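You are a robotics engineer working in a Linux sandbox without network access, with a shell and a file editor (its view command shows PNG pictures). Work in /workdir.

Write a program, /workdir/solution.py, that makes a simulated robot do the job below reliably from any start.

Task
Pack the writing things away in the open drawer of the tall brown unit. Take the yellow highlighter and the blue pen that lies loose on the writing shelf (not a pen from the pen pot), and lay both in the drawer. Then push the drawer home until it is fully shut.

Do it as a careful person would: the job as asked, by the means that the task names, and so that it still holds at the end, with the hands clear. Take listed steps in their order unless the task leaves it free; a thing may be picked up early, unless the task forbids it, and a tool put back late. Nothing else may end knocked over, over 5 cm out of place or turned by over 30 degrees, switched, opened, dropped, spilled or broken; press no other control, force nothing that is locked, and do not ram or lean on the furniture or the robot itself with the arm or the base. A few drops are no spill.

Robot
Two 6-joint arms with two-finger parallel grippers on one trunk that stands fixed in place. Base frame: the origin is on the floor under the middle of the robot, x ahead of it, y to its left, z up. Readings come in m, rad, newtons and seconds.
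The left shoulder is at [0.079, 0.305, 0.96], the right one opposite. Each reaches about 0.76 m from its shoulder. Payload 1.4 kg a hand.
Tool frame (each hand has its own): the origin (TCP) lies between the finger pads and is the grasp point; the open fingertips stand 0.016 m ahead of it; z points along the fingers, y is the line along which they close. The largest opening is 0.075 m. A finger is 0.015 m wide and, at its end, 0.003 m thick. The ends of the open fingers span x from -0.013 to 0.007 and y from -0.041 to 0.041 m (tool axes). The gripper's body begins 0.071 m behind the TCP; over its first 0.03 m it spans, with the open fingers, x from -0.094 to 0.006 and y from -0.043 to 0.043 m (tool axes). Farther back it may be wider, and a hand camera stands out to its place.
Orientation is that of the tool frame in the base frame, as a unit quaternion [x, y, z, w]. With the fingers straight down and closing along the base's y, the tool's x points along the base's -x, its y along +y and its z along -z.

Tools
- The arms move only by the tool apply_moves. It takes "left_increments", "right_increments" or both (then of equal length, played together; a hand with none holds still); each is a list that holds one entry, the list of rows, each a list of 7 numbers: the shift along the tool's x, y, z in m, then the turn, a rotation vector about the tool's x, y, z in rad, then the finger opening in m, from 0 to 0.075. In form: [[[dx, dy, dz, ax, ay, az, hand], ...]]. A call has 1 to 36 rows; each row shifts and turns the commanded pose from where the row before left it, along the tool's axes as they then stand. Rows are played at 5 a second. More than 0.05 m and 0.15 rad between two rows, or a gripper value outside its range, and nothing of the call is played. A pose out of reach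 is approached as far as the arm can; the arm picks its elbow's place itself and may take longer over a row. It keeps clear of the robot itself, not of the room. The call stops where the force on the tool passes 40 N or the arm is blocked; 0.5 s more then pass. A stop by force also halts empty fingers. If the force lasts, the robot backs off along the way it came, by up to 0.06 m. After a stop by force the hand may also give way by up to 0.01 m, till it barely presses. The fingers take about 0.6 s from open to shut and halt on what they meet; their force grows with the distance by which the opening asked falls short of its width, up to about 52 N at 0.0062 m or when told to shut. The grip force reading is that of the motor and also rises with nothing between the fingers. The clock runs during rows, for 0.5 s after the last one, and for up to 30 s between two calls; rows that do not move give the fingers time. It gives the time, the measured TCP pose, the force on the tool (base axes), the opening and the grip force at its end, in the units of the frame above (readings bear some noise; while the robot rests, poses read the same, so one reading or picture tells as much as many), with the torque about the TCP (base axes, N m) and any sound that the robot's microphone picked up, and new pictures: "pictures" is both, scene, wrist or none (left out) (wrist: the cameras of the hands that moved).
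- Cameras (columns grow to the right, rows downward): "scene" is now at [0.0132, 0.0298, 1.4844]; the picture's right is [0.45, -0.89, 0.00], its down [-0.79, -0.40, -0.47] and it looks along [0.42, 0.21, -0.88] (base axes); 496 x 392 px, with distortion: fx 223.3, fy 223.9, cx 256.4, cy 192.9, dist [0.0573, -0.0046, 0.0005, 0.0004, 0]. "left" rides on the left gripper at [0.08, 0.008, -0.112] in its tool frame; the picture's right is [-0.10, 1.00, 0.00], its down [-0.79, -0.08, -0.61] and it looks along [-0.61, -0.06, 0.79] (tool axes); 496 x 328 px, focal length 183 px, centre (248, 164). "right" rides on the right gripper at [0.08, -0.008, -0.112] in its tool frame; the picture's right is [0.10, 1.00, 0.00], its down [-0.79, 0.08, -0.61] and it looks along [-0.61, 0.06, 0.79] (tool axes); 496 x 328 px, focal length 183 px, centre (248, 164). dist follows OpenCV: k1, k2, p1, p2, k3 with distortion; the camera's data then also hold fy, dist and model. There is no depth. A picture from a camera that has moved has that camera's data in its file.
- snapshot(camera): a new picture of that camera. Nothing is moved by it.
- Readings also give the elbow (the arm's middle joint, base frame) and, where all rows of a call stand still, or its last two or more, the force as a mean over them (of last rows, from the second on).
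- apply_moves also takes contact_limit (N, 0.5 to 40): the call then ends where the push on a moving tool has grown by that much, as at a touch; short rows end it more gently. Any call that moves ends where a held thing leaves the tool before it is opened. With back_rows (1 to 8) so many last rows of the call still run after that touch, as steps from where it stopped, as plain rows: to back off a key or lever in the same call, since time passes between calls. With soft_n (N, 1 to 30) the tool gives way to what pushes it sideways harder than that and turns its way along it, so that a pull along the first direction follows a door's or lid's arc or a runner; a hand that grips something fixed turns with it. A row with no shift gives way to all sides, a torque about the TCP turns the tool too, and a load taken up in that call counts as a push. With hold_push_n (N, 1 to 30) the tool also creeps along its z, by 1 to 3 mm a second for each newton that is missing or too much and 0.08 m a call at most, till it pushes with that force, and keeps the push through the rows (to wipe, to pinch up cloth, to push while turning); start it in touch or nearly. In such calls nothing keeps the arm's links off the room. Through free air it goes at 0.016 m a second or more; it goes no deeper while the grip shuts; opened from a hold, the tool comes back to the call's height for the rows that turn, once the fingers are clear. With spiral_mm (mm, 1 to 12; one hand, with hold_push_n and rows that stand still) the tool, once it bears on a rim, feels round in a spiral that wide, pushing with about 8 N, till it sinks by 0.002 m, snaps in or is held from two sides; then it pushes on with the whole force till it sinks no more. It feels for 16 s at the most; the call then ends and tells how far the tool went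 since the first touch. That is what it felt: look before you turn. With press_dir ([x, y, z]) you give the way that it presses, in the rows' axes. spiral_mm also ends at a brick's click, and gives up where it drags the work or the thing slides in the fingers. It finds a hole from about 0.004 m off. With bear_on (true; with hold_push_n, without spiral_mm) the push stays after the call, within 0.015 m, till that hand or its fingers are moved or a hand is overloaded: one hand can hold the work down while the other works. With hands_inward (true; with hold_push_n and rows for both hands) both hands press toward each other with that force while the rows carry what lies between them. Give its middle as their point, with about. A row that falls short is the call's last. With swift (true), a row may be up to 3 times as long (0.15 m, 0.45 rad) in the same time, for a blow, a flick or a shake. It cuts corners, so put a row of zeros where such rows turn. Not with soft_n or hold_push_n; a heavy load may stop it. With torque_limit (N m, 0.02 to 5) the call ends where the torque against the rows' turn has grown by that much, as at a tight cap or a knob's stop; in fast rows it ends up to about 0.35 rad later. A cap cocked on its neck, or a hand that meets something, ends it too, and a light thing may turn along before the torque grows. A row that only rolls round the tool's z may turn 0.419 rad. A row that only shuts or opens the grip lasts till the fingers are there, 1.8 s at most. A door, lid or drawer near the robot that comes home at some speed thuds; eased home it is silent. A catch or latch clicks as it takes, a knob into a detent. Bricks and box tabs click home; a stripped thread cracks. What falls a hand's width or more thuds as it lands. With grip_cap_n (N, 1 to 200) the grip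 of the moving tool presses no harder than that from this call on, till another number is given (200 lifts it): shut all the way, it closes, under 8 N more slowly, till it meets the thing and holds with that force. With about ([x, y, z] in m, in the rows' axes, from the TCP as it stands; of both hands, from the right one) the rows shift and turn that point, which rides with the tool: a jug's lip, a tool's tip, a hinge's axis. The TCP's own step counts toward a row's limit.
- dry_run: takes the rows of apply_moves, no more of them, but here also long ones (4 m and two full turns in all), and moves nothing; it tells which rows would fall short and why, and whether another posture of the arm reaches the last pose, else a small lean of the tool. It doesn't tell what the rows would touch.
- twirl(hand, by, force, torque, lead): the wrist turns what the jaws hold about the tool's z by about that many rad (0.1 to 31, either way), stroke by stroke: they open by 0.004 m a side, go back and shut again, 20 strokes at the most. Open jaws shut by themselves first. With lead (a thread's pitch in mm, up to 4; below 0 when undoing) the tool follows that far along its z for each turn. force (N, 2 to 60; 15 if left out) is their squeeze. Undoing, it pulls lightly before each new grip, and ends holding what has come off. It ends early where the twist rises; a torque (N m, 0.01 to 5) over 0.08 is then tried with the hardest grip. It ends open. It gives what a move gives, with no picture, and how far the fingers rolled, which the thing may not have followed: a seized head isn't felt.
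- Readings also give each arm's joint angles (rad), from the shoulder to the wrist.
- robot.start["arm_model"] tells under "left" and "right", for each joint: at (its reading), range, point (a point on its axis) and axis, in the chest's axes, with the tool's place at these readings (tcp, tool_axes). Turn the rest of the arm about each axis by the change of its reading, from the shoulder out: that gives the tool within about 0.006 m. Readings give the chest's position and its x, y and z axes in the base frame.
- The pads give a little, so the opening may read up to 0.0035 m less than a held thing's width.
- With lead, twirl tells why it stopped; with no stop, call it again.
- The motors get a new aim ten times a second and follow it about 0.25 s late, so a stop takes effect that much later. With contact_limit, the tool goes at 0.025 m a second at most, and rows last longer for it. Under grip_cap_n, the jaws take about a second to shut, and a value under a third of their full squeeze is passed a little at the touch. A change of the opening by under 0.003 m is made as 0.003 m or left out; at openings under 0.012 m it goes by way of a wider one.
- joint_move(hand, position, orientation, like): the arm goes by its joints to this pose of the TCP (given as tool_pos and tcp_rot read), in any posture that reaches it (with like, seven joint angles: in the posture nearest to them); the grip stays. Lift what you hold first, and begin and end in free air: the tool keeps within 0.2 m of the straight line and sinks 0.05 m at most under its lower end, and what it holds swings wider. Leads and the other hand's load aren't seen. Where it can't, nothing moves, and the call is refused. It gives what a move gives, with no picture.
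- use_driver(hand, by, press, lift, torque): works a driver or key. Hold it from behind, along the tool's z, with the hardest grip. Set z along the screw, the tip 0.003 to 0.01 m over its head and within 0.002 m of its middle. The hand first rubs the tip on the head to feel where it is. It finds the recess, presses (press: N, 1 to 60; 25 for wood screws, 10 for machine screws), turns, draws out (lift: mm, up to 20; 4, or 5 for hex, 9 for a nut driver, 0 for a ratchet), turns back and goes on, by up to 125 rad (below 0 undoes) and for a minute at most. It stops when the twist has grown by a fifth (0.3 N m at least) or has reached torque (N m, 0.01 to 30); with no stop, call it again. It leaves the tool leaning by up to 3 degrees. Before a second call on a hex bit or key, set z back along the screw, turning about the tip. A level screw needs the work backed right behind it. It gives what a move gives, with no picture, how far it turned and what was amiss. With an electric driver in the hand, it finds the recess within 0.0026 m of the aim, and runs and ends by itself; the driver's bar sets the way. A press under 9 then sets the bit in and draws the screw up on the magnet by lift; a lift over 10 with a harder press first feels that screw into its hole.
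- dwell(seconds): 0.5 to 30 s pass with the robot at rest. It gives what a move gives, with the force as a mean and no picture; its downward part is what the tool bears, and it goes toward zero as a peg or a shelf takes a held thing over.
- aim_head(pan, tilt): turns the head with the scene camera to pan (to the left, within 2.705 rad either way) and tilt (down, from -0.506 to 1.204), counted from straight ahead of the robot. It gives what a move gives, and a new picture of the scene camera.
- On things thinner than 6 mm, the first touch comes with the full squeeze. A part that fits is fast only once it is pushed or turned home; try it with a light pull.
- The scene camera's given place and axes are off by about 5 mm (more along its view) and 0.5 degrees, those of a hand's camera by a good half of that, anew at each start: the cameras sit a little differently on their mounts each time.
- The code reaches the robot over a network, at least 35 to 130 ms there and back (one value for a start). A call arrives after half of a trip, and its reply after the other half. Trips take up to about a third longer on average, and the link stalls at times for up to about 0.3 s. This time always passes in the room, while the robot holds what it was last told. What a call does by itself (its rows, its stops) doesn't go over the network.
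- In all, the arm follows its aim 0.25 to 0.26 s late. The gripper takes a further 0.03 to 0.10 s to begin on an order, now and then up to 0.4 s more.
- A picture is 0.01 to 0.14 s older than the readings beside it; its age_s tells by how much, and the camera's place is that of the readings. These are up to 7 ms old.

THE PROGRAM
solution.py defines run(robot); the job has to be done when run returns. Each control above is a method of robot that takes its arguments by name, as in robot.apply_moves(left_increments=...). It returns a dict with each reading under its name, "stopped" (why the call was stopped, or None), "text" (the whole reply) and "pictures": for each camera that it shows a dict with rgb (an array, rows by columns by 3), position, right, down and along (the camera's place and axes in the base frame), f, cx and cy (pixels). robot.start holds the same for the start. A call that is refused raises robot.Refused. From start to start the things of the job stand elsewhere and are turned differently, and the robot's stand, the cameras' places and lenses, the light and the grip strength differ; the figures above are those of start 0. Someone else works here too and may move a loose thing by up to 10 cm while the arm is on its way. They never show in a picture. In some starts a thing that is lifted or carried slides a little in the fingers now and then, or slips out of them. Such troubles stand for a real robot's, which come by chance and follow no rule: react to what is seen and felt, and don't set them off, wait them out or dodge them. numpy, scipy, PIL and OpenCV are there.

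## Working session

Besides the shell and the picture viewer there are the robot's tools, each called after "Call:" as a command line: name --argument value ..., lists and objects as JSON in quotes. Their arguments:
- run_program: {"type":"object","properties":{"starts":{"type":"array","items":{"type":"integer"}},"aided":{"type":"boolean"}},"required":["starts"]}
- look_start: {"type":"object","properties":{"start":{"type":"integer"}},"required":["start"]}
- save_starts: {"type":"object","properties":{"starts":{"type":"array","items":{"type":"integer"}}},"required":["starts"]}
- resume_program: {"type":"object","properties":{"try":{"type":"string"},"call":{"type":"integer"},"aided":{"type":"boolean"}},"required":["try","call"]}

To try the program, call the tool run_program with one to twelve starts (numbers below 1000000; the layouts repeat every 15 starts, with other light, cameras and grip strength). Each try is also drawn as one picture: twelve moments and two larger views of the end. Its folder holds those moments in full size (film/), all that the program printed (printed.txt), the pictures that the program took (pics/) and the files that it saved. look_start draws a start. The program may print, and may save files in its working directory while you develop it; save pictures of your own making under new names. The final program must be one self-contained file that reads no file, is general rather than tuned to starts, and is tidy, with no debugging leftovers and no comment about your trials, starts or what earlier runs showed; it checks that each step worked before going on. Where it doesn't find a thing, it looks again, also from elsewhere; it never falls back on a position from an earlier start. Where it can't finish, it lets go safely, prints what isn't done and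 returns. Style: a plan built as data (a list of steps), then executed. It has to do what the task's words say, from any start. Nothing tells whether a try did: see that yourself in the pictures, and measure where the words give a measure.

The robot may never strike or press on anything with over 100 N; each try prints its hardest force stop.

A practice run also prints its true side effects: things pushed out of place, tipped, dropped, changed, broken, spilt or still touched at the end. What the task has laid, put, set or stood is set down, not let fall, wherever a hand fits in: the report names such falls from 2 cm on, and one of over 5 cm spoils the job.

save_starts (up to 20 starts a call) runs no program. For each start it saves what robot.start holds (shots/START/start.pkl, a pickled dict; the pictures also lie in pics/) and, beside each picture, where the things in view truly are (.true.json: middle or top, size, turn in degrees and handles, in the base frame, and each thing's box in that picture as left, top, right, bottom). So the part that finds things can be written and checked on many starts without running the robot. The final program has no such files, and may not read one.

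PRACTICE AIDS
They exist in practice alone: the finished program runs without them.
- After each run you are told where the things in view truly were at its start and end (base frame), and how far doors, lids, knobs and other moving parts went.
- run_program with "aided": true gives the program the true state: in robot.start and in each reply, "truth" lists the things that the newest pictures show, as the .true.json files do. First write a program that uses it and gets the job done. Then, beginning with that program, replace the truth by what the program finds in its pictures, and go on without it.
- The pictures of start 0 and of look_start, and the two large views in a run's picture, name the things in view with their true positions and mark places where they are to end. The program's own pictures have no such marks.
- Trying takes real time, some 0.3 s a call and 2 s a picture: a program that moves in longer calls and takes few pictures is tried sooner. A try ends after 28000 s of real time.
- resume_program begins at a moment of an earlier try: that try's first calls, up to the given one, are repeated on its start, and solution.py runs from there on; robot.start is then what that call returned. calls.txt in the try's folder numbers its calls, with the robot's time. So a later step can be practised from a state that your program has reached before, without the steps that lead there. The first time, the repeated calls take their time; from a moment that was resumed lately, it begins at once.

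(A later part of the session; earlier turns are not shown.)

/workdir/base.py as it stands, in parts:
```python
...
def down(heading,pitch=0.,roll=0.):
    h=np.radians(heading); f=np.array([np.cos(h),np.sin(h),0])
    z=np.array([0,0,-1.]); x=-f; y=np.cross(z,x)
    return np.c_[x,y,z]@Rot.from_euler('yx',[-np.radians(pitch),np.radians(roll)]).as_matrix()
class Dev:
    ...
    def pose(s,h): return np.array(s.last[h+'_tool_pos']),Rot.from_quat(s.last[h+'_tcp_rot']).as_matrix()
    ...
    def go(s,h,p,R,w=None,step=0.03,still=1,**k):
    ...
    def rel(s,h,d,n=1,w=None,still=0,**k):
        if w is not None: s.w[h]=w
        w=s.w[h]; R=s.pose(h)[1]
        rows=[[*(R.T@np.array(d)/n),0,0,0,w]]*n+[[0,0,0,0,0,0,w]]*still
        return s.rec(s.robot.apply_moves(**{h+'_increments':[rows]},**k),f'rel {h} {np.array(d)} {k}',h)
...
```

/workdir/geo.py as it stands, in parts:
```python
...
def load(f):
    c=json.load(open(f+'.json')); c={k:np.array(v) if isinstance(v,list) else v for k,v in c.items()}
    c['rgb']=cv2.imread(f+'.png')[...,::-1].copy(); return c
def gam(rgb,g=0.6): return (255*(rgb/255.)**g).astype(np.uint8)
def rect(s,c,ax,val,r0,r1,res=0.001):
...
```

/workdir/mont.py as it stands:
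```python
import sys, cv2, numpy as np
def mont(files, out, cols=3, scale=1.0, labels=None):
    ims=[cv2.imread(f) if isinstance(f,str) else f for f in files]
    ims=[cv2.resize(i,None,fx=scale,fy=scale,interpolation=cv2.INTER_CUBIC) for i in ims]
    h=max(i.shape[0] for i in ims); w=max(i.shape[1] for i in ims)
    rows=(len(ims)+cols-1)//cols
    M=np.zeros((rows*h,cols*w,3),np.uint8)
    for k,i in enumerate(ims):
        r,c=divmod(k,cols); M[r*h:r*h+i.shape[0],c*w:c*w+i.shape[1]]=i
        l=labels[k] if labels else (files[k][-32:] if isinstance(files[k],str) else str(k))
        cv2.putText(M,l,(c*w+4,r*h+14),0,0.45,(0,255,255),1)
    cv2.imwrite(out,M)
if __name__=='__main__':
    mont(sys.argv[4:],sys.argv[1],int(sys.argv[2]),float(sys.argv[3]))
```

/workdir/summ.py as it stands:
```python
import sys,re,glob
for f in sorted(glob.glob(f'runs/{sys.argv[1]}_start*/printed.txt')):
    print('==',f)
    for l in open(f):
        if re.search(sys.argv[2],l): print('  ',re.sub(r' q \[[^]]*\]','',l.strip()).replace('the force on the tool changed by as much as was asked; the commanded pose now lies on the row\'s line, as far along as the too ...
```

```bash
cd /workdir; sed -n 6,19p runs/008_start8/printed.txt | cut -c1-290; python3 summ.py 008 'MOVED|LOST|theta|0.045\]|-0.04\]|blocked|short|^\[' 200 | grep -v DRY
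```

```text
7 go left [0.354 0.41  0.821] | t 13.2 [0.3588, 0.4092, 0.8252] F [-2.0, -2.1, 1.7]  w 0.0379 0.0 q [-0.319, 0.374, 0.0, 2.009, 0.639, 1.745, 0.454]  
8 go left [0.354 0.41  0.786] | t 14.4 [0.3557, 0.4142, 0.7862] F [0.1, -0.8, 1.4]  w 0.0379 0.0 q [-0.335, 0.459, 0.0, 2.073, 0.483, 1.744, 0.431]  
9 rel left [ 0.    0.   -0.04] {'contact_limit': 6} | t 17.1 [0.3554, 0.4137, 0.7627] F [-0.5, -0.9, 0.4]  w 0.0379 0.0 q [-0.335, 0.525, 0.0, 2.091, 0.405, 1.744, 0.431] stopped in row 11 (left hand): the force on the tool changed by as much as was asked; the commanded pose now lies on th
10 rel left [0.    0.    0.004] {} | t 18.0 [0.3546, 0.4132, 0.7628] F [0.2, 0.5, -1.8]  w 0.0379 0.2 q [-0.335, 0.524, 0.0, 2.091, 0.41, 1.744, 0.431]  
11 rel left [0 0 0] {} | t 19.6 [0.3547, 0.4131, 0.7629] F [0.7, 0.9, 0.6] [0.98, 0.35, -0.29] w 0.0146 50.3 q [-0.333, 0.524, 0.0, 2.091, 0.41, 1.744, 0.431]  
12 go left [0.354 0.41  0.885] | t 21.4 [0.3517, 0.4111, 0.8817] F [0.8, -0.1, -2.1]  w 0.0146 50.5 q [-0.33, 0.265, 0.0, 1.906, 0.86, 1.744, 0.435]  
13 go left [0.2024 0.2476 0.89  ] | t 23.6 [0.2407, 0.2856, 0.893] F [3.0, 1.4, 0.4]  w 0.0146 50.0 q [0.103, -0.302, 0.0, 2.416, 0.852, 1.6, 0.014]  
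14 go left [0.411  0.0602 0.875 ] | t 24.7 [0.2593, 0.2516, 0.8885] F [-2.5, 2.2, -0.6]  w 0.0146 49.7 q [0.272, -0.18, 0.0, 2.344, 0.815, 1.63, 0.066] stopped in row 4 (left hand): the arm was blocked; the commanded pose is now the measured one 
15 go left [0.411  0.0602 0.78  ] | t 25.6 [0.2565, 0.2503, 0.8868] F [-0.4, 0.1, 0.1]  w 0.0146 49.9 q [0.279, -0.171, 0.0, 2.344, 0.822, 1.628, 0.07] stopped in row 2 (left hand): the arm was blocked (forearm on something outside); the commanded pose is now the measured one 
16 rel left [ 0.     0.    -0.045] {'contact_limit': 6} | t 29.0 [0.2586, 0.2507, 0.8453] F [-3.1, -0.5, 2.1]  w 0.0146 49.8 q [0.278, -0.093, 0.0, 2.461, 0.614, 1.63, 0.068]  
17 rel left [0 0 0] {} | t 30.6 [0.2589, 0.2506, 0.8447] F [-1.4, 1.0, 3.1] [-2.29, -0.27, 2.75] w 0.0274 0.0 q [0.278, -0.093, 0.0, 2.464, 0.607, 1.63, 0.068]  
18 go left [0.411  0.0602 0.875 ] | t 31.6 [0.2487, 0.2502, 0.8457] F [0.3, 0.2, 1.0]  w 0.0274 0.0 q [0.297, -0.072, 0.0, 2.443, 0.668, 1.635, 0.072] stopped in row 3 (left hand): the arm was blocked (forearm on something outside); the commanded pose is now the measured one 
19 go left [0.1812 0.2546 0.91  ] | t 32.5 [0.2394, 0.2494, 0.8607] F [1.8, 0.0, 0.2]  w 0.0274 0.0 q [0.312, -0.185, 0.0, 2.47, 0.717, 1.628, 0.061]  
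[('highlighter', array([0.1867, 0.321 , 0.009 ]), -15.0)]
== runs/008_start11/printed.txt
   9 rel left [ 0.    0.   -0.04] {'contact_limit': 6} | t 18.9 [0.4257, 0.4112, 0.7615] F [2.5, 1.0, 0.4]  w 0.038 0.1 stopped in row 11 (left hand): TOUCH
   16 rel left [ 0.     0.    -0.045] {'contact_limit': 6} | t 32.6 [0.4827, 0.0591, 0.7624] F [5.3, -3.1, -0.6]  w 0.0146 51.8 stopped in row 7 (left hand): TOUCH
   [('pen', array([0.2623, 0.4165, 0.725 ]), 138.0), ('highlighter', array([0.1598, 0.0764, 0.744 ]), -47.0)]
   23 rel left [ 0.    0.   -0.04] {'contact_limit': 6} | t 46.2 [0.3205, 0.3737, 0.7382] F [0.8, -0.8, 0.4]  w 0.0306 0.0 stopped in row 10 (left hand): TOUCH
   30 rel left [ 0.     0.    -0.045] {'contact_limit': 6} | t 57.7 [0.4587, 0.0406, 0.7771] F [4.7, -2.0, -0.5]  w 0.0086 51.8 stopped in row 2 (left hand): TOUCH
   [('pen', array([0.1301, 0.0877, 0.741 ]), 134.0), ('highlighter', array([0.1598, 0.0764, 0.744 ]), -47.0)]
   theta 65
   41 go right [0.4421 0.0213 0.775 ] | t 86.9 [0.4392, 0.0251, 0.7631] F [2.3, 3.0, -5.2]  w 0.0 40.0
== runs/008_start12/printed.txt
   9 rel left [ 0.    0.   -0.04] {'contact_limit': 6} | t 18.6 [0.4993, 0.4817, 0.7634] F [0.0, 0.4, 0.1]  w 0.038 0.1 stopped in row 11 (left hand): TOUCH
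   16 rel left [ 0.     0.    -0.045] {'contact_limit': 6} | t 31.7 [0.5517, 0.1288, 0.7768] F [-1.5, -0.1, 0.8]  w 0.0145 52.9 stopped in row 4 (left hand): TOUCH
   [('pen', array([0.2701, 0.5233, 0.725 ]), -37.0), ('highlighter', array([0.1584, 0.0764, 0.744 ]), -50.0)]
   23 rel left [ 0.    0.   -0.04] {'contact_limit': 6} | t 45.5 [0.3188, 0.5251, 0.7401] F [-2.0, -0.8, 0.4]  w 0.0305 0.1 stopped in row 9 (left hand): TOUCH
   30 rel left [ 0.     0.    -0.045] {'contact_limit': 6} | t 57.4 [0.5278, 0.1111, 0.7815] F [-2.0, 1.3, -0.4]  w 0.0085 53.0 stopped in row 2 (left hand): TOUCH
   [('pen', array([0.1294, 0.0898, 0.74  ]), -50.0), ('highlighter', array([0.1584, 0.0764, 0.744 ]), -50.0)]
   theta 65
   38 go right [0.5273 0.1064 0.775 ] | t 78.1 [0.5276, 0.1064, 0.775] F [-5.9, -6.2, 3.0]  w 0.0 36.9
== runs/008_start14/printed.txt
   9 rel left [ 0.    0.   -0.04] {'contact_limit': 6} | t 19.2 [0.4244, 0.41, 0.7611] F [-0.3, -0.4, 1.0]  w 0.038 0.0 stopped in row 12 (left hand): TOUCH
   16 rel left [ 0.     0.    -0.045] {'contact_limit': 6} | t 33.0 [0.4804, 0.0587, 0.768] F [0.0, 0.7, -0.3]  w 0.0146 56.0 stopped in row 6 (left hand): TOUCH
   [('pen', array([0.2588, 0.5515, 0.725 ]), 116.0), ('highlighter', array([0.1549, 0.0827, 0.744 ]), -41.0)]
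   23 rel left [ 0.    0.   -0.04] {'contact_limit': 6} | t 49.4 [0.2197, 0.4668, 0.7383] F [0.3, 1.4, -2.3]  w 0.0307 0.0 stopped in row 8 (left hand): TOUCH
   30 rel left [ 0.     0.    -0.045] {'contact_limit': 6} | t 65.6 [0.4597, 0.036, 0.7593] F [0.2, -0.7, 0.8]  w 0.0086 56.0 stopped in row 9 (left hand): TOUCH
   [('pen', array([0.1216, 0.0806, 0.74  ]), -41.0), ('highlighter', array([0.1549, 0.0827, 0.744 ]), -41.0)]
   theta 65
== runs/008_start4/printed.txt
   9 rel left [ 0.    0.   -0.04] {'contact_limit': 6} | t 18.8 [0.39, 0.3754, 0.7623] F [-0.9, -0.1, -0.7]  w 0.038 0.1 stopped in row 11 (left hand): TOUCH
   16 rel left [ 0.     0.    -0.045] {'contact_limit': 6} | t 32.3 [0.4428, 0.025, 0.7615] F [-5.4, 3.2, -0.1]  w 0.0148 55.1 stopped in row 8 (left hand): TOUCH
   [('pen', array([0.2588, 0.5091, 0.725 ]), -37.0), ('highlighter', array([0.1655, 0.0877, 0.744 ]), -45.0)]
== runs/008_start6/printed.txt
   9 rel left [ 0.    0.   -0.04] {'contact_limit': 6} | t 18.1 [0.4254, 0.4111, 0.7603] F [0.0, 0.2, 1.0]  w 0.038 0.0 stopped in row 12 (left hand): TOUCH
   16 rel left [ 0.     0.    -0.045] {'contact_limit': 6} | t 31.1 [0.4808, 0.0583, 0.7746] F [-0.8, -0.3, -1.2]  w 0.0145 57.7 stopped in row 5 (left hand): TOUCH
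   [('pen', array([0.2482, 0.4731, 0.725 ]), -39.0), ('highlighter', array([0.1485, 0.0764, 0.744 ]), -43.0)]
   23 rel left [ 0.    0.   -0.04] {'contact_limit': 6} | t 44.5 [0.2648, 0.403, 0.7334] F [1.4, 1.0, -1.8]  w 0.0305 0.0 stopped in row 9 (left hand): TOUCH
   30 rel left [ 0.     0.    -0.045] {'contact_limit': 6} | t 56.4 [0.4631, 0.0385, 0.7801] F [1.5, -0.9, -0.2]  w 0.0086 58.3 stopped in row 2 (left hand): TOUCH
   [('pen', array([0.1202, 0.0665, 0.74  ]), -43.0), ('highlighter', array([0.1485, 0.0764, 0.744 ]), -43.0)]
   theta 65
   38 go right [0.4563 0.0354 0.775 ] | t 78.0 [0.4526, 0.0337, 0.7684] F [-6.5, -5.9, 4.0]  w 0.0 44.6
== runs/008_start8/printed.txt
   9 rel left [ 0.    0.   -0.04] {'contact_limit': 6} | t 17.1 [0.3554, 0.4137, 0.7627] F [-0.5, -0.9, 0.4]  w 0.0379 0.0 stopped in row 11 (left hand): TOUCH
   14 go left [0.411  0.0602 0.875 ] | t 24.7 [0.2593, 0.2516, 0.8885] F [-2.5, 2.2, -0.6]  w 0.0146 49.7 stopped in row 4 (left hand): the arm was blocked; the commanded pose is now the measured one
   15 go left [0.411  0.0602 0.78  ] | t 25.6 [0.2565, 0.2503, 0.8868] F [-0.4, 0.1, 0.1]  w 0.0146 49.9 stopped in row 2 (left hand): the arm was blocked (forearm on something outside); the commanded po
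   16 rel left [ 0.     0.    -0.045] {'contact_limit': 6} | t 29.0 [0.2586, 0.2507, 0.8453] F [-3.1, -0.5, 2.1]  w 0.0146 49.8
   18 go left [0.411  0.0602 0.875 ] | t 31.6 [0.2487, 0.2502, 0.8457] F [0.3, 0.2, 1.0]  w 0.0274 0.0 stopped in row 3 (left hand): the arm was blocked (forearm on something outside); the commanded pose
   [('highlighter', array([0.1867, 0.321 , 0.009 ]), -15.0)]
```

View /workdir/runs/008_start8/film.png

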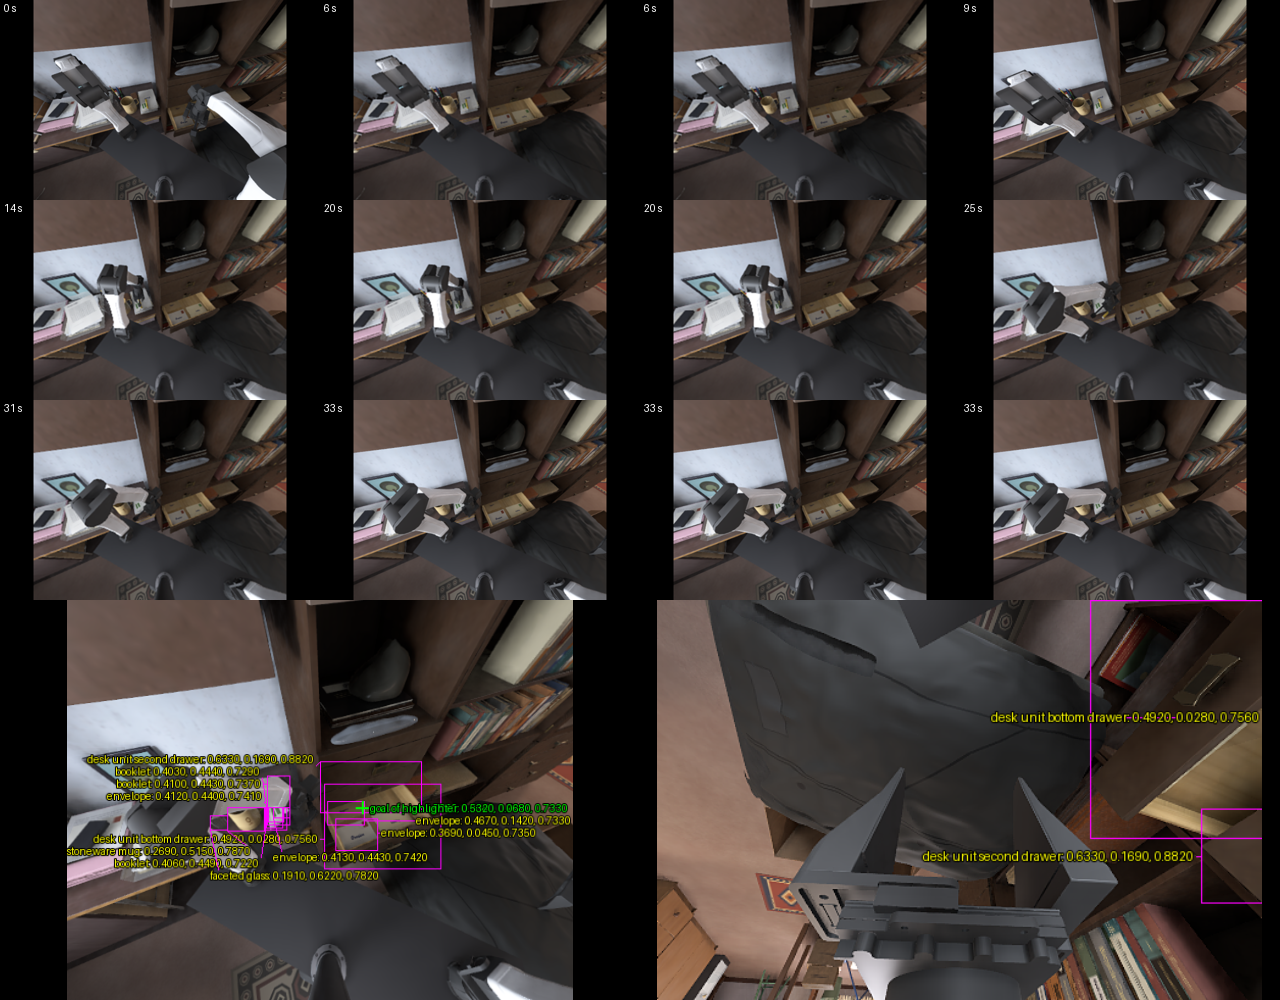

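```bash
cd /workdir; python3 - <<'EOF'
from geo import *
from mont import mont
import geo
geo.toB=lambda s,P: np.asarray(P,float)
ims=[geo.rect(0,load('runs/003_start0/pics/014_scene'),2,0.893,(0.55,-0.55),(0.3,-0.25),0.0012),geo.rect(0,load('runs/003_start0/pics/013_scene'),2,0.893,(0.55,-0.55),(0.3,-0.25),0.0012)]
L=pickle.load(open('runs/004_start8/log.pkl','rb'))
ims+=[cv2.resize(gam(L[4][1]['pictures']['left']['rgb'])[...,::-1],None,fx=1.4,fy=1.4), cv2.resize(gam(L[0][1]['pictures']['left']['rgb'])[...,::-1],None,fx=1.4,fy=1.4)]
mont(ims,'view/a.png',2)
EOF
cat base.py > solution.py; cat >> solution.py <<'EOF'
import time,re
def run(robot):
    d=Dev(robot); out=[]
    d.go('right',[0.24,-0.15,1.0],down(0))
    d.go('right',[0.24,-0.42,1.0],down(-30))
    d.go('left',[0.32,0.48,0.98],down(35))
    def dry(poses,w=0.031):
        p0,R0=d.pose('left'); rows=[]
        for p,R in poses:
            rows.append([*(R0.T@(np.array(p)-p0)),*Rot.from_matrix(R0.T@R).as_rotvec(),w]); p0,R0=np.array(p),R
        t=robot.dry_run(left_increments=[rows])['text']; out.append((poses,t)); return t
    d.rel('left',[0,0,0],n=3,w=0.031)
    f=open('probe.txt','w')
    for c,yaw in [((0.13,0.487),141),((0.216,0.401),143)]:
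        for head in (yaw,yaw-180):
            for pitch in (-10,0,10,20,30):
                line=[]
                for lean in (-6,0,6,12):
                    R=down(head,pitch); R=down(head,pitch,lean*np.sign(R[:,1]@[0.7,0.7,0]))
                    t=dry([((c[0]+0.1,c[1]+0.1,0.9),down((head+35)/2)),((c[0]+0.1,c[1]+0.1,0.737),R),((*c,0.737),R)])
                    m=re.search(r'\(row (\d): (.*?); short by ([\d.]+)',t)
                    line.append('ok' if not m else f"r{m[1]} {m[2][-12:]} {m[3]}")
                print(c,head,'pitch',pitch,line,file=f)
    f.close(); pickle.dump(out,open('dry.pkl','wb'))
EOF
```

```text
(no output)
```

View /workdir/view/a.png

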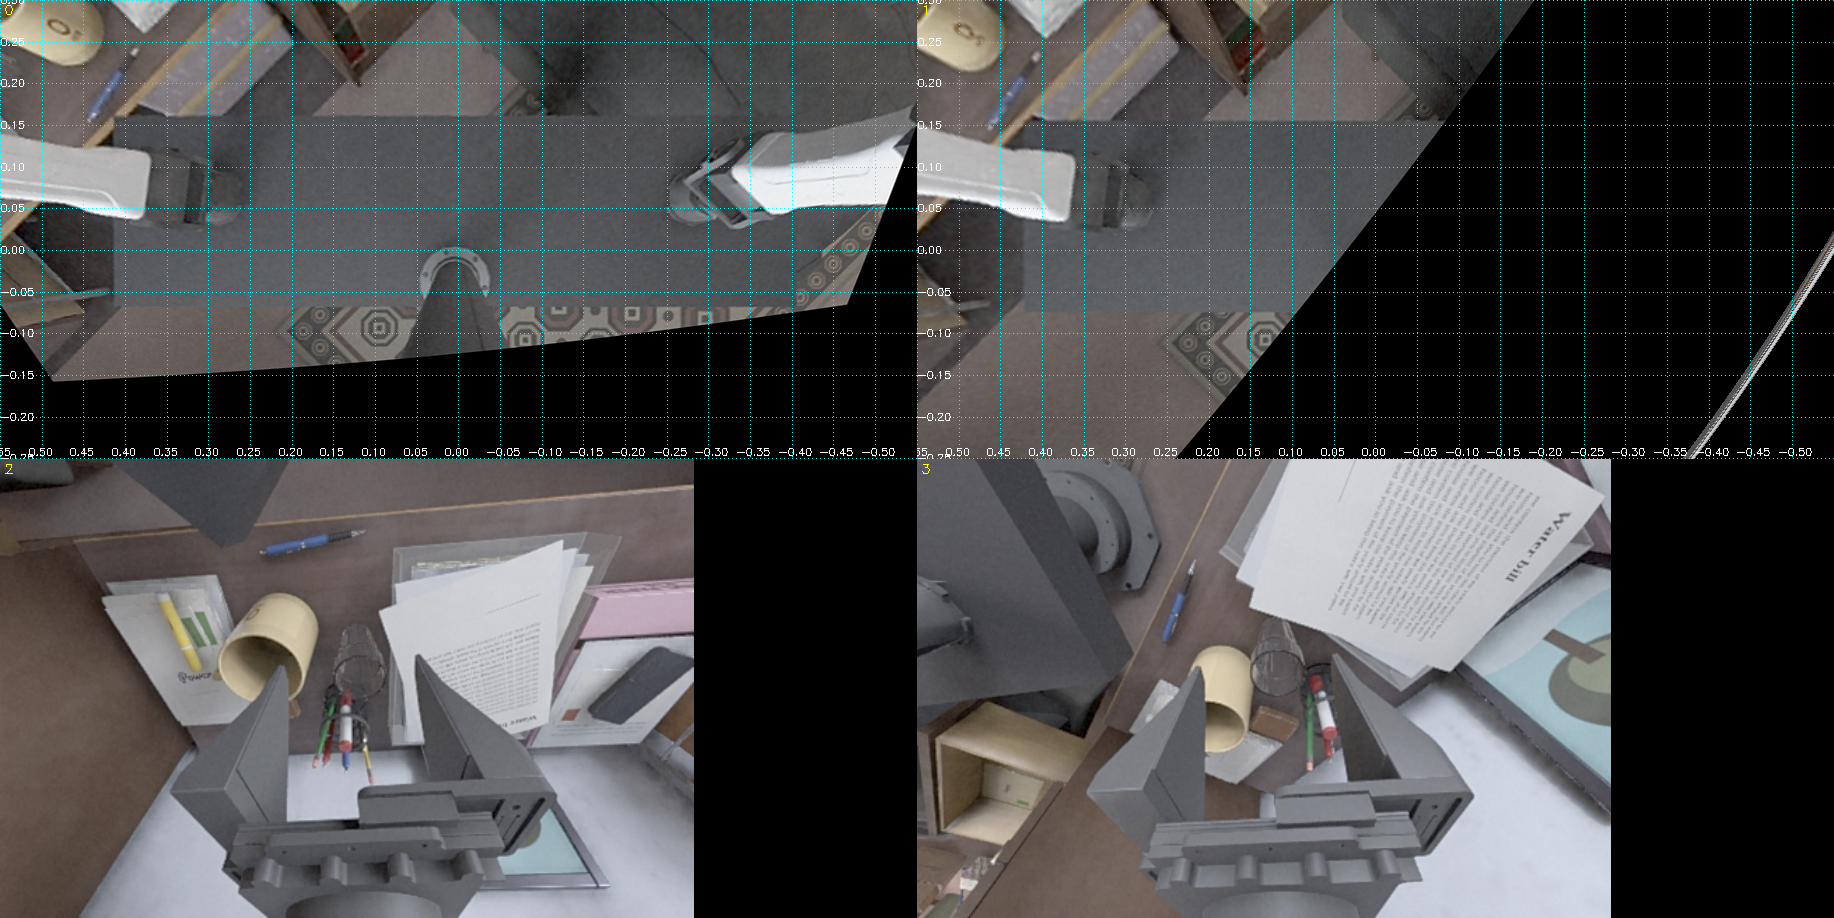

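Call:
run_program --starts '[13]' --aided true

```text
start 13: the program ran to its end; ended at 19 s after 84 calls; force stops 0; side effects: none; picture: runs/009_start13/film.png
truly, at the start (base frame, m): pen middle [0.238, 0.584, 0.725], turned -48.0 degrees; desk unit drawer1 top [0.602, 0.209, 0.733], turned -45.0 degrees; highlighter middle [0.424, 0.551, 0.751], turned 45.0 degrees; desk unit bottom drawer middle [0.563, 0.169, 0.756], slid to 0.2 (shut 0.0, open 0.3); envelope middle [0.439, 0.186, 0.735], turned -47.0 degrees; stoneware mug middle [0.34, 0.656, 0.787], turned -30.0 degrees; envelope middle [0.573, 0.05, 0.734], turned -44.0 degrees; envelope middle [0.575, 0.053, 0.733], turned -47.0 degrees; envelope middle [0.483, 0.582, 0.741], turned 136.0 degrees; envelope middle [0.484, 0.584, 0.742], turned 142.0 degrees; booklet middle [0.481, 0.585, 0.737], turned 136.0 degrees; booklet middle [0.474, 0.586, 0.729], turned 132.0 degrees; envelope middle [0.48, 0.575, 0.725], turned 139.0 degrees; envelope middle [0.538, 0.283, 0.733], turned -44.0 degrees; envelope middle [0.483, 0.584, 0.732], turned 142.0 degrees; booklet middle [0.477, 0.59, 0.722], turned 135.0 degrees
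truly, at the end (base frame, m): pen middle [0.238, 0.584, 0.725], turned -48.0 degrees; desk unit drawer1 top [0.602, 0.209, 0.733], turned -45.0 degrees; highlighter middle [0.424, 0.551, 0.751], turned 45.0 degrees; desk unit bottom drawer middle [0.563, 0.169, 0.756], slid to 0.2 (shut 0.0, open 0.3); stoneware mug middle [0.34, 0.656, 0.787], turned -30.0 degrees; envelope middle [0.483, 0.582, 0.741], turned 136.0 degrees; envelope middle [0.484, 0.584, 0.742], turned 142.0 degrees; booklet middle [0.481, 0.585, 0.737], turned 136.0 degrees; booklet middle [0.474, 0.586, 0.729], turned 132.0 degrees; envelope middle [0.483, 0.584, 0.732], turned 142.0 degrees; envelope middle [0.48, 0.575, 0.725], turned 139.0 degrees; booklet middle [0.477, 0.59, 0.722], turned 135.0 degrees; faceted glass middle [0.262, 0.764, 0.782], turned 45.0 degrees; wallet middle [0.453, 0.735, 0.729], turned 55.0 degrees; envelope middle [0.538, 0.283, 0.733], turned -44.0 degrees; envelope middle [0.439, 0.186, 0.735], turned -47.0 degrees
truly, parts that move: desk unit bottom drawer slides from 0 (shut) to 300 (open) mm: 200 at the start, 200 to 200 on the way, 200 at the end
1 go right [ 0.24 -0.15  1.  ] | t 2.4 [0.2432, -0.1475, 0.9991] F [1.7, 1.6, 2.5]  w 0.0749 0.1 q [0.59, 0.007, 0.0, 1.744, 1.389, 1.567, 0.59]  
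2 go right [ 0.24 -0.42  1.  ] | t 5.2 [0.2345, -0.4209, 1.0009] F [-3.0, 2.2, -2.1]  w 0.0749 0.1 q [-0.588, -0.059, 0.0, 1.801, 1.4, 1.576, -0.063]  
3 go left [0.32 0.48 0.98] | t 7.3 [0.3202, 0.4792, 0.9799] F [-5.8, -3.1, -4.0]  w 0.0749 0.1 q [-0.602, 0.333, 0.0, 1.433, 1.368, 1.574, 0.002]  
4 rel left [0 0 0] {} | t 8.7 [0.32, 0.4793, 0.9795] F [-2.4, -2.0, -1.3] [-3.16, -2.59, -1.67] w 0.031 0.0 q [-0.602, 0.339, 0.0, 1.429, 1.372, 1.574, 0.002]
```

```bash
cd /workdir; ls; ls runs; cat runs/009_start13/probe.txt | cut -c1-220 | head -150
```

```text
base.py
geo.py
kin.py
mont.py
pics
runs
shots
solution.py
start0
summ.py
view
002_start1
003_start0
004_start12
004_start13
004_start4
004_start8
005_start13
006_start0
007_start0
008_start11
008_start12
008_start14
008_start4
008_start6
008_start8
009_start13
(0.13, 0.487) 141 pitch -10 ["r3 robot's body 0.006", 'ok', 'ok', 'ok']
(0.13, 0.487) 141 pitch 0 ['ok', 'ok', 'ok', 'ok']
(0.13, 0.487) 141 pitch 10 ['ok', 'ok', 'ok', 'ok']
(0.13, 0.487) 141 pitch 20 ['ok', 'ok', 'ok', 'ok']
(0.13, 0.487) 141 pitch 30 ["r3 robot's body 0.015", "r3 robot's body 0.008", 'ok', 'ok']
(0.13, 0.487) -39 pitch -10 ["r3 robot's body 0.028", "r3 robot's body 0.021", "r3 robot's body 0.016", "r3 robot's body 0.01"]
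(0.13, 0.487) -39 pitch 0 ["r3 robot's body 0.03", "r3 robot's body 0.022", "r3 robot's body 0.015", "r3 robot's body 0.009"]
(0.13, 0.487) -39 pitch 10 ["r3 robot's body 0.033", "r3 robot's body 0.022", "r3 robot's body 0.015", "r3 robot's body 0.007"]
(0.13, 0.487) -39 pitch 20 ["r3 robot's body 0.033", "r3 robot's body 0.024", "r3 robot's body 0.013", "r3 robot's body 0.004"]
(0.13, 0.487) -39 pitch 30 ['r3 he shoulder) 0.047', 'r3 he shoulder) 0.031', 'r3 he shoulder) 0.011', 'ok']
(0.216, 0.401) 143 pitch -10 ["r3 robot's body 0.039", "r3 robot's body 0.033", "r3 robot's body 0.027", "r3 robot's body 0.023"]
(0.216, 0.401) 143 pitch 0 ["r3 robot's body 0.04", "r3 robot's body 0.033", "r3 robot's body 0.027", "r3 robot's body 0.02"]
(0.216, 0.401) 143 pitch 10 ["r3 robot's body 0.041", "r3 robot's body 0.033", "r3 robot's body 0.026", "r3 robot's body 0.019"]
(0.216, 0.401) 143 pitch 20 ["r3 robot's body 0.041", "r3 robot's body 0.033", "r3 robot's body 0.024", "r3 robot's body 0.016"]
(0.216, 0.401) 143 pitch 30 ['r3 he shoulder) 0.119', 'r3 he shoulder) 0.082', 'r3 he shoulder) 0.043', "r3 robot's body 0.005"]
(0.216, 0.401) -37 pitch -10 ["r3 robot's body 0.007", 'ok', 'ok', 'ok']
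(0.216, 0.401) -37 pitch 0 ["r3 robot's body 0.006", 'ok', 'ok', 'ok']
(0.216, 0.401) -37 pitch 10 ["r3 robot's body 0.006", 'ok', 'ok', 'ok']
(0.216, 0.401) -37 pitch 20 ["r3 robot's body 0.006", 'ok', 'ok', 'ok']
(0.216, 0.401) -37 pitch 30 ["r3 robot's body 0.006", 'ok', 'ok', 'ok']
```

```bash
cd /workdir; cat solution.py; echo ------; cat geo.py; echo ------; cat kin.py; echo -----; cat base.py
```

```text
import numpy as np, pickle
from scipy.spatial.transform import Rotation as Rot
np.set_printoptions(precision=4,suppress=True)
def down(heading,pitch=0.,roll=0.):
    h=np.radians(heading); f=np.array([np.cos(h),np.sin(h),0])
    z=np.array([0,0,-1.]); x=-f; y=np.cross(z,x)
    return np.c_[x,y,z]@Rot.from_euler('yx',[-np.radians(pitch),np.radians(roll)]).as_matrix()
class Dev:
    def __init__(s,robot):
        s.robot=robot; s.last=robot.start; s.log=[('start',robot.start)]; s.w={'left':0.075,'right':0.075}
    def pose(s,h): return np.array(s.last[h+'_tool_pos']),Rot.from_quat(s.last[h+'_tcp_rot']).as_matrix()
    def rec(s,r,tag,h=None):
        if 'left_tool_pos' in r: s.last=r
        s.log.append((tag,r))
        if h: print(len(s.log)-1,tag,'| t',r['clock'],r[h+'_tool_pos'],'F',r[h+'_ft_force'],r.get(h+'_mean force',''),'w',r[h+'_grip_width'],r[h+'_finger_force'],'q',r[h+'_joint angles'],r['stopped'] or '',r.get('sound',''))
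        return r
    def go(s,h,p,R,w=None,step=0.03,still=1,**k):
        if w is not None: s.w[h]=w
        w=s.w[h]
        p0,R0=s.pose(h); rv=Rot.from_matrix(R0.T@R).as_rotvec(); d=np.array(p)-p0
        n=int(np.ceil(max(np.linalg.norm(d)/step,np.linalg.norm(rv)/0.12,1)))
        rows=[]
        for i in range(n):
            Ri=R0@Rot.from_rotvec(rv*i/n).as_matrix()
            rows.append([*(Ri.T@d/n),*(rv/n),w])
        rows+=[[0,0,0,0,0,0,w]]*still
        return s.rec(s.robot.apply_moves(**{h+'_increments':[rows]},**k),f'go {h} {np.array(p)}',h)
    def rel(s,h,d,n=1,w=None,still=0,**k):
        if w is not None: s.w[h]=w
        w=s.w[h]; R=s.pose(h)[1]
        rows=[[*(R.T@np.array(d)/n),0,0,0,w]]*n+[[0,0,0,0,0,0,w]]*still
        return s.rec(s.robot.apply_moves(**{h+'_increments':[rows]},**k),f'rel {h} {np.array(d)} {k}',h)
    def save(s): pickle.dump(s.log,open('log.pkl','wb'))
import time,re
def run(robot):
    d=Dev(robot); out=[]
    d.go('right',[0.24,-0.15,1.0],down(0))
    d.go('right',[0.24,-0.42,1.0],down(-30))
    d.go('left',[0.32,0.48,0.98],down(35))
    def dry(poses,w=0.031):
        p0,R0=d.pose('left'); rows=[]
        for p,R in poses:
            rows.append([*(R0.T@(np.array(p)-p0)),*Rot.from_matrix(R0.T@R).as_rotvec(),w]); p0,R0=np.array(p),R
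        t=robot.dry_run(left_increments=[rows])['text']; out.append((poses,t)); return t
    d.rel('left',[0,0,0],n=3,w=0.031)
    f=open('probe.txt','w')
    for c,yaw in [((0.13,0.487),141),((0.216,0.401),143)]:
        for head in (yaw,yaw-180):
            for pitch in (-10,0,10,20,30):
                line=[]
                for lean in (-6,0,6,12):
                    R=down(head,pitch); R=down(head,pitch,lean*np.sign(R[:,1]@[0.7,0.7,0]))
                    t=dry([((c[0]+0.1,c[1]+0.1,0.9),down((head+35)/2)),((c[0]+0.1,c[1]+0.1,0.737),R),((*c,0.737),R)])
                    m=re.search(r'\(row (\d): (.*?); short by ([\d.]+)',t)
                    line.append('ok' if not m else f"r{m[1]} {m[2][-12:]} {m[3]}")
                print(c,head,'pitch',pitch,line,file=f)
    f.close(); pickle.dump(out,open('dry.pkl','wb'))
------
import json,pickle,numpy as np,cv2
def handle(s):
    for c in ['scene','left','right']:
        for t in json.load(open(f'/workdir/shots/{s%15}/pics/000_{c}.true.json'))['things']:
            if t['name']=='desk unit bottom drawer': return np.array(t['handles'][0][:2]+[0])
RM=np.array([[1,-1,0],[1,1,0],[0,0,2**.5]])/2**.5
def toB(s,P): return np.asarray(P,float)@RM.T+handle(s)
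def toR(s,P): return (np.asarray(P,float)-handle(s))@RM
def axes(c): return np.array([c['right'],c['down'],c['along']],float)
def K(c): return np.array([[c['f'],0,c['cx']],[0,c.get('fy',c['f']),c['cy']],[0,0,1.]])
def proj(c,P):
    X=(np.asarray(P,float).reshape(-1,3)-c['position'])@axes(c).T
    return cv2.projectPoints(X,np.zeros(3),np.zeros(3),K(c),np.array(c.get('dist',np.zeros(5)),float))[0].reshape(-1,2)
def ray(c,px):
    n=cv2.undistortPoints(np.array(px,float).reshape(-1,1,2),K(c),np.array(c.get('dist',np.zeros(5)),float)).reshape(-1,2)
    return np.c_[n,np.ones(len(n))]@axes(c)
def onplane(s,c,px,ax,val):
    o=toR(s,c['position']); r=ray(c,px)@RM
    return o+r*((val-o[ax])/r[:,ax])[:,None]
def load(f):
    c=json.load(open(f+'.json')); c={k:np.array(v) if isinstance(v,list) else v for k,v in c.items()}
    c['rgb']=cv2.imread(f+'.png')[...,::-1].copy(); return c
def gam(rgb,g=0.6): return (255*(rgb/255.)**g).astype(np.uint8)
def rect(s,c,ax,val,r0,r1,res=0.001):
    A,B=np.meshgrid(np.arange(r0[0],r0[1],res*np.sign(r0[1]-r0[0])),np.arange(r1[0],r1[1],res*np.sign(r1[1]-r1[0])))
    if ax==2: P=np.stack([B,A,0*A+val],-1)
    elif ax==0: P=np.stack([0*A+val,A,B],-1)
    else: P=np.stack([A,0*A+val,B],-1)
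    px=proj(c,toB(s,P.reshape(-1,3))).reshape(*A.shape,2).astype(np.float32)
    im=cv2.remap(gam(c['rgb'])[...,::-1].copy(),px[...,0],px[...,1],cv2.INTER_CUBIC)
    for v in np.arange(-2,2,0.05):
        x=int(round((v-r0[0])/res*np.sign(r0[1]-r0[0]))); y=int(round((v-r1[0])/res*np.sign(r1[1]-r1[0])))
        if 0<=x<im.shape[1]: im[::4,x]=(255,255,0); cv2.putText(im,'%.2f'%v,(x-14,im.shape[0]-4),0,0.35,(255,255,255),1)
        if 0<=y<im.shape[0]: im[y,::4]=(255,255,0); cv2.putText(im,'%.2f'%v,(0,y+3),0,0.35,(255,255,255),1)
    return im
------
import pickle, numpy as np
from scipy.spatial.transform import Rotation as Rot
from scipy.optimize import least_squares
ST=pickle.load(open('/workdir/shots/0/start.pkl','rb'))
def fk(q,hand='left',pts=False):
    m=ST['arm_model'][hand]
    R=np.eye(3); t=np.zeros(3); P=[]
    for i in range(7):
        a=np.array(m['axis'][i]); p=np.array(m['point'][i])
        P.append(R@p+t+[0,0,0.96])
        if not a.any(): continue
        r=Rot.from_rotvec(a/np.linalg.norm(a)*(q[i]-m['at'][i])).as_matrix()
        t=R@(p-r@p)+t; R=R@r
    pos=R@np.array(m['tcp'])+t+[0,0,0.96]; rot=R@np.array(m['tool_axes']).T
    return (pos,rot,P) if pts else (pos,rot)
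def ik(pos,rot,hand='left',q0=None):
    m=ST['arm_model'][hand]; idx=[0,1,3,4,5,6]
    rg=np.array(m['range'])[idx]
    def full(x):
        q=np.zeros(7); q[idx]=x; return q
    def res(x):
        p,r=fk(full(x),hand)
        return np.r_[p-pos,0.2*Rot.from_matrix(r@rot.T).as_rotvec()]
    best=None
    for roll in ([0,1.5,-1.5] if q0 is None else [None]):
        x0=np.array(m['at'] if q0 is None else q0)[idx].astype(float)
        if roll is not None: x0[5]=roll
        s=least_squares(res,np.clip(x0,rg[:,0]+1e-3,rg[:,1]-1e-3),bounds=(rg[:,0],rg[:,1]))
        if best is None or s.cost<best.cost: best=s
        if s.cost<1e-8: break
    return full(best.x),np.sqrt(2*best.cost)
def down(heading,pitch=0.,roll=0.):
    h=np.radians(heading); f=np.array([np.cos(h),np.sin(h),0])
    z=np.array([0,0,-1.]); x=-f; y=np.cross(z,x)
    return np.c_[x,y,z]@Rot.from_euler('yx',[-np.radians(pitch),np.radians(roll)]).as_matrix()
if __name__=='__main__':
    np.set_printoptions(precision=3,suppress=True)
    for p,h in [((0.13,0.487,0.735),135),((0.13,0.487,0.735),-45),((0.319,0.374,0.735),135),((0.319,0.374,0.735),-45),((0.495,0.481,0.755),45),((0.354,0.41,0.755),45),((0.55,0.1,0.745),-45),((0.55,0.1,0.745),45),((0.55,0.1,0.9),45),((0.45,0.0,0.745),45),((0.2,0.6,1.0),60),((0.1,0.6,1.1),90),((0.0,0.6,1.1),90)]:
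        q,e=ik(np.array(p),down(h)); print(p,h,q,round(e,4),fk(q,pts=True)[2][3])
-----
import numpy as np, pickle
from scipy.spatial.transform import Rotation as Rot
np.set_printoptions(precision=4,suppress=True)
def down(heading,pitch=0.,roll=0.):
    h=np.radians(heading); f=np.array([np.cos(h),np.sin(h),0])
    z=np.array([0,0,-1.]); x=-f; y=np.cross(z,x)
    return np.c_[x,y,z]@Rot.from_euler('yx',[-np.radians(pitch),np.radians(roll)]).as_matrix()
class Dev:
    def __init__(s,robot):
        s.robot=robot; s.last=robot.start; s.log=[('start',robot.start)]; s.w={'left':0.075,'right':0.075}
    def pose(s,h): return np.array(s.last[h+'_tool_pos']),Rot.from_quat(s.last[h+'_tcp_rot']).as_matrix()
    def rec(s,r,tag,h=None):
        if 'left_tool_pos' in r: s.last=r
        s.log.append((tag,r))
        if h: print(len(s.log)-1,tag,'| t',r['clock'],r[h+'_tool_pos'],'F',r[h+'_ft_force'],r.get(h+'_mean force',''),'w',r[h+'_grip_width'],r[h+'_finger_force'],'q',r[h+'_joint angles'],r['stopped'] or '',r.get('sound',''))
        return r
    def go(s,h,p,R,w=None,step=0.03,still=1,**k):
        if w is not None: s.w[h]=w
        w=s.w[h]
        p0,R0=s.pose(h); rv=Rot.from_matrix(R0.T@R).as_rotvec(); d=np.array(p)-p0
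        n=int(np.ceil(max(np.linalg.norm(d)/step,np.linalg.norm(rv)/0.12,1)))
        rows=[]
        for i in range(n):
            Ri=R0@Rot.from_rotvec(rv*i/n).as_matrix()
            rows.append([*(Ri.T@d/n),*(rv/n),w])
        rows+=[[0,0,0,0,0,0,w]]*still
        return s.rec(s.robot.apply_moves(**{h+'_increments':[rows]},**k),f'go {h} {np.array(p)}',h)
    def rel(s,h,d,n=1,w=None,still=0,**k):
        if w is not None: s.w[h]=w
        w=s.w[h]; R=s.pose(h)[1]
        rows=[[*(R.T@np.array(d)/n),0,0,0,w]]*n+[[0,0,0,0,0,0,w]]*still
        return s.rec(s.robot.apply_moves(**{h+'_increments':[rows]},**k),f'rel {h} {np.array(d)} {k}',h)
    def save(s): pickle.dump(s.log,open('log.pkl','wb'))
```

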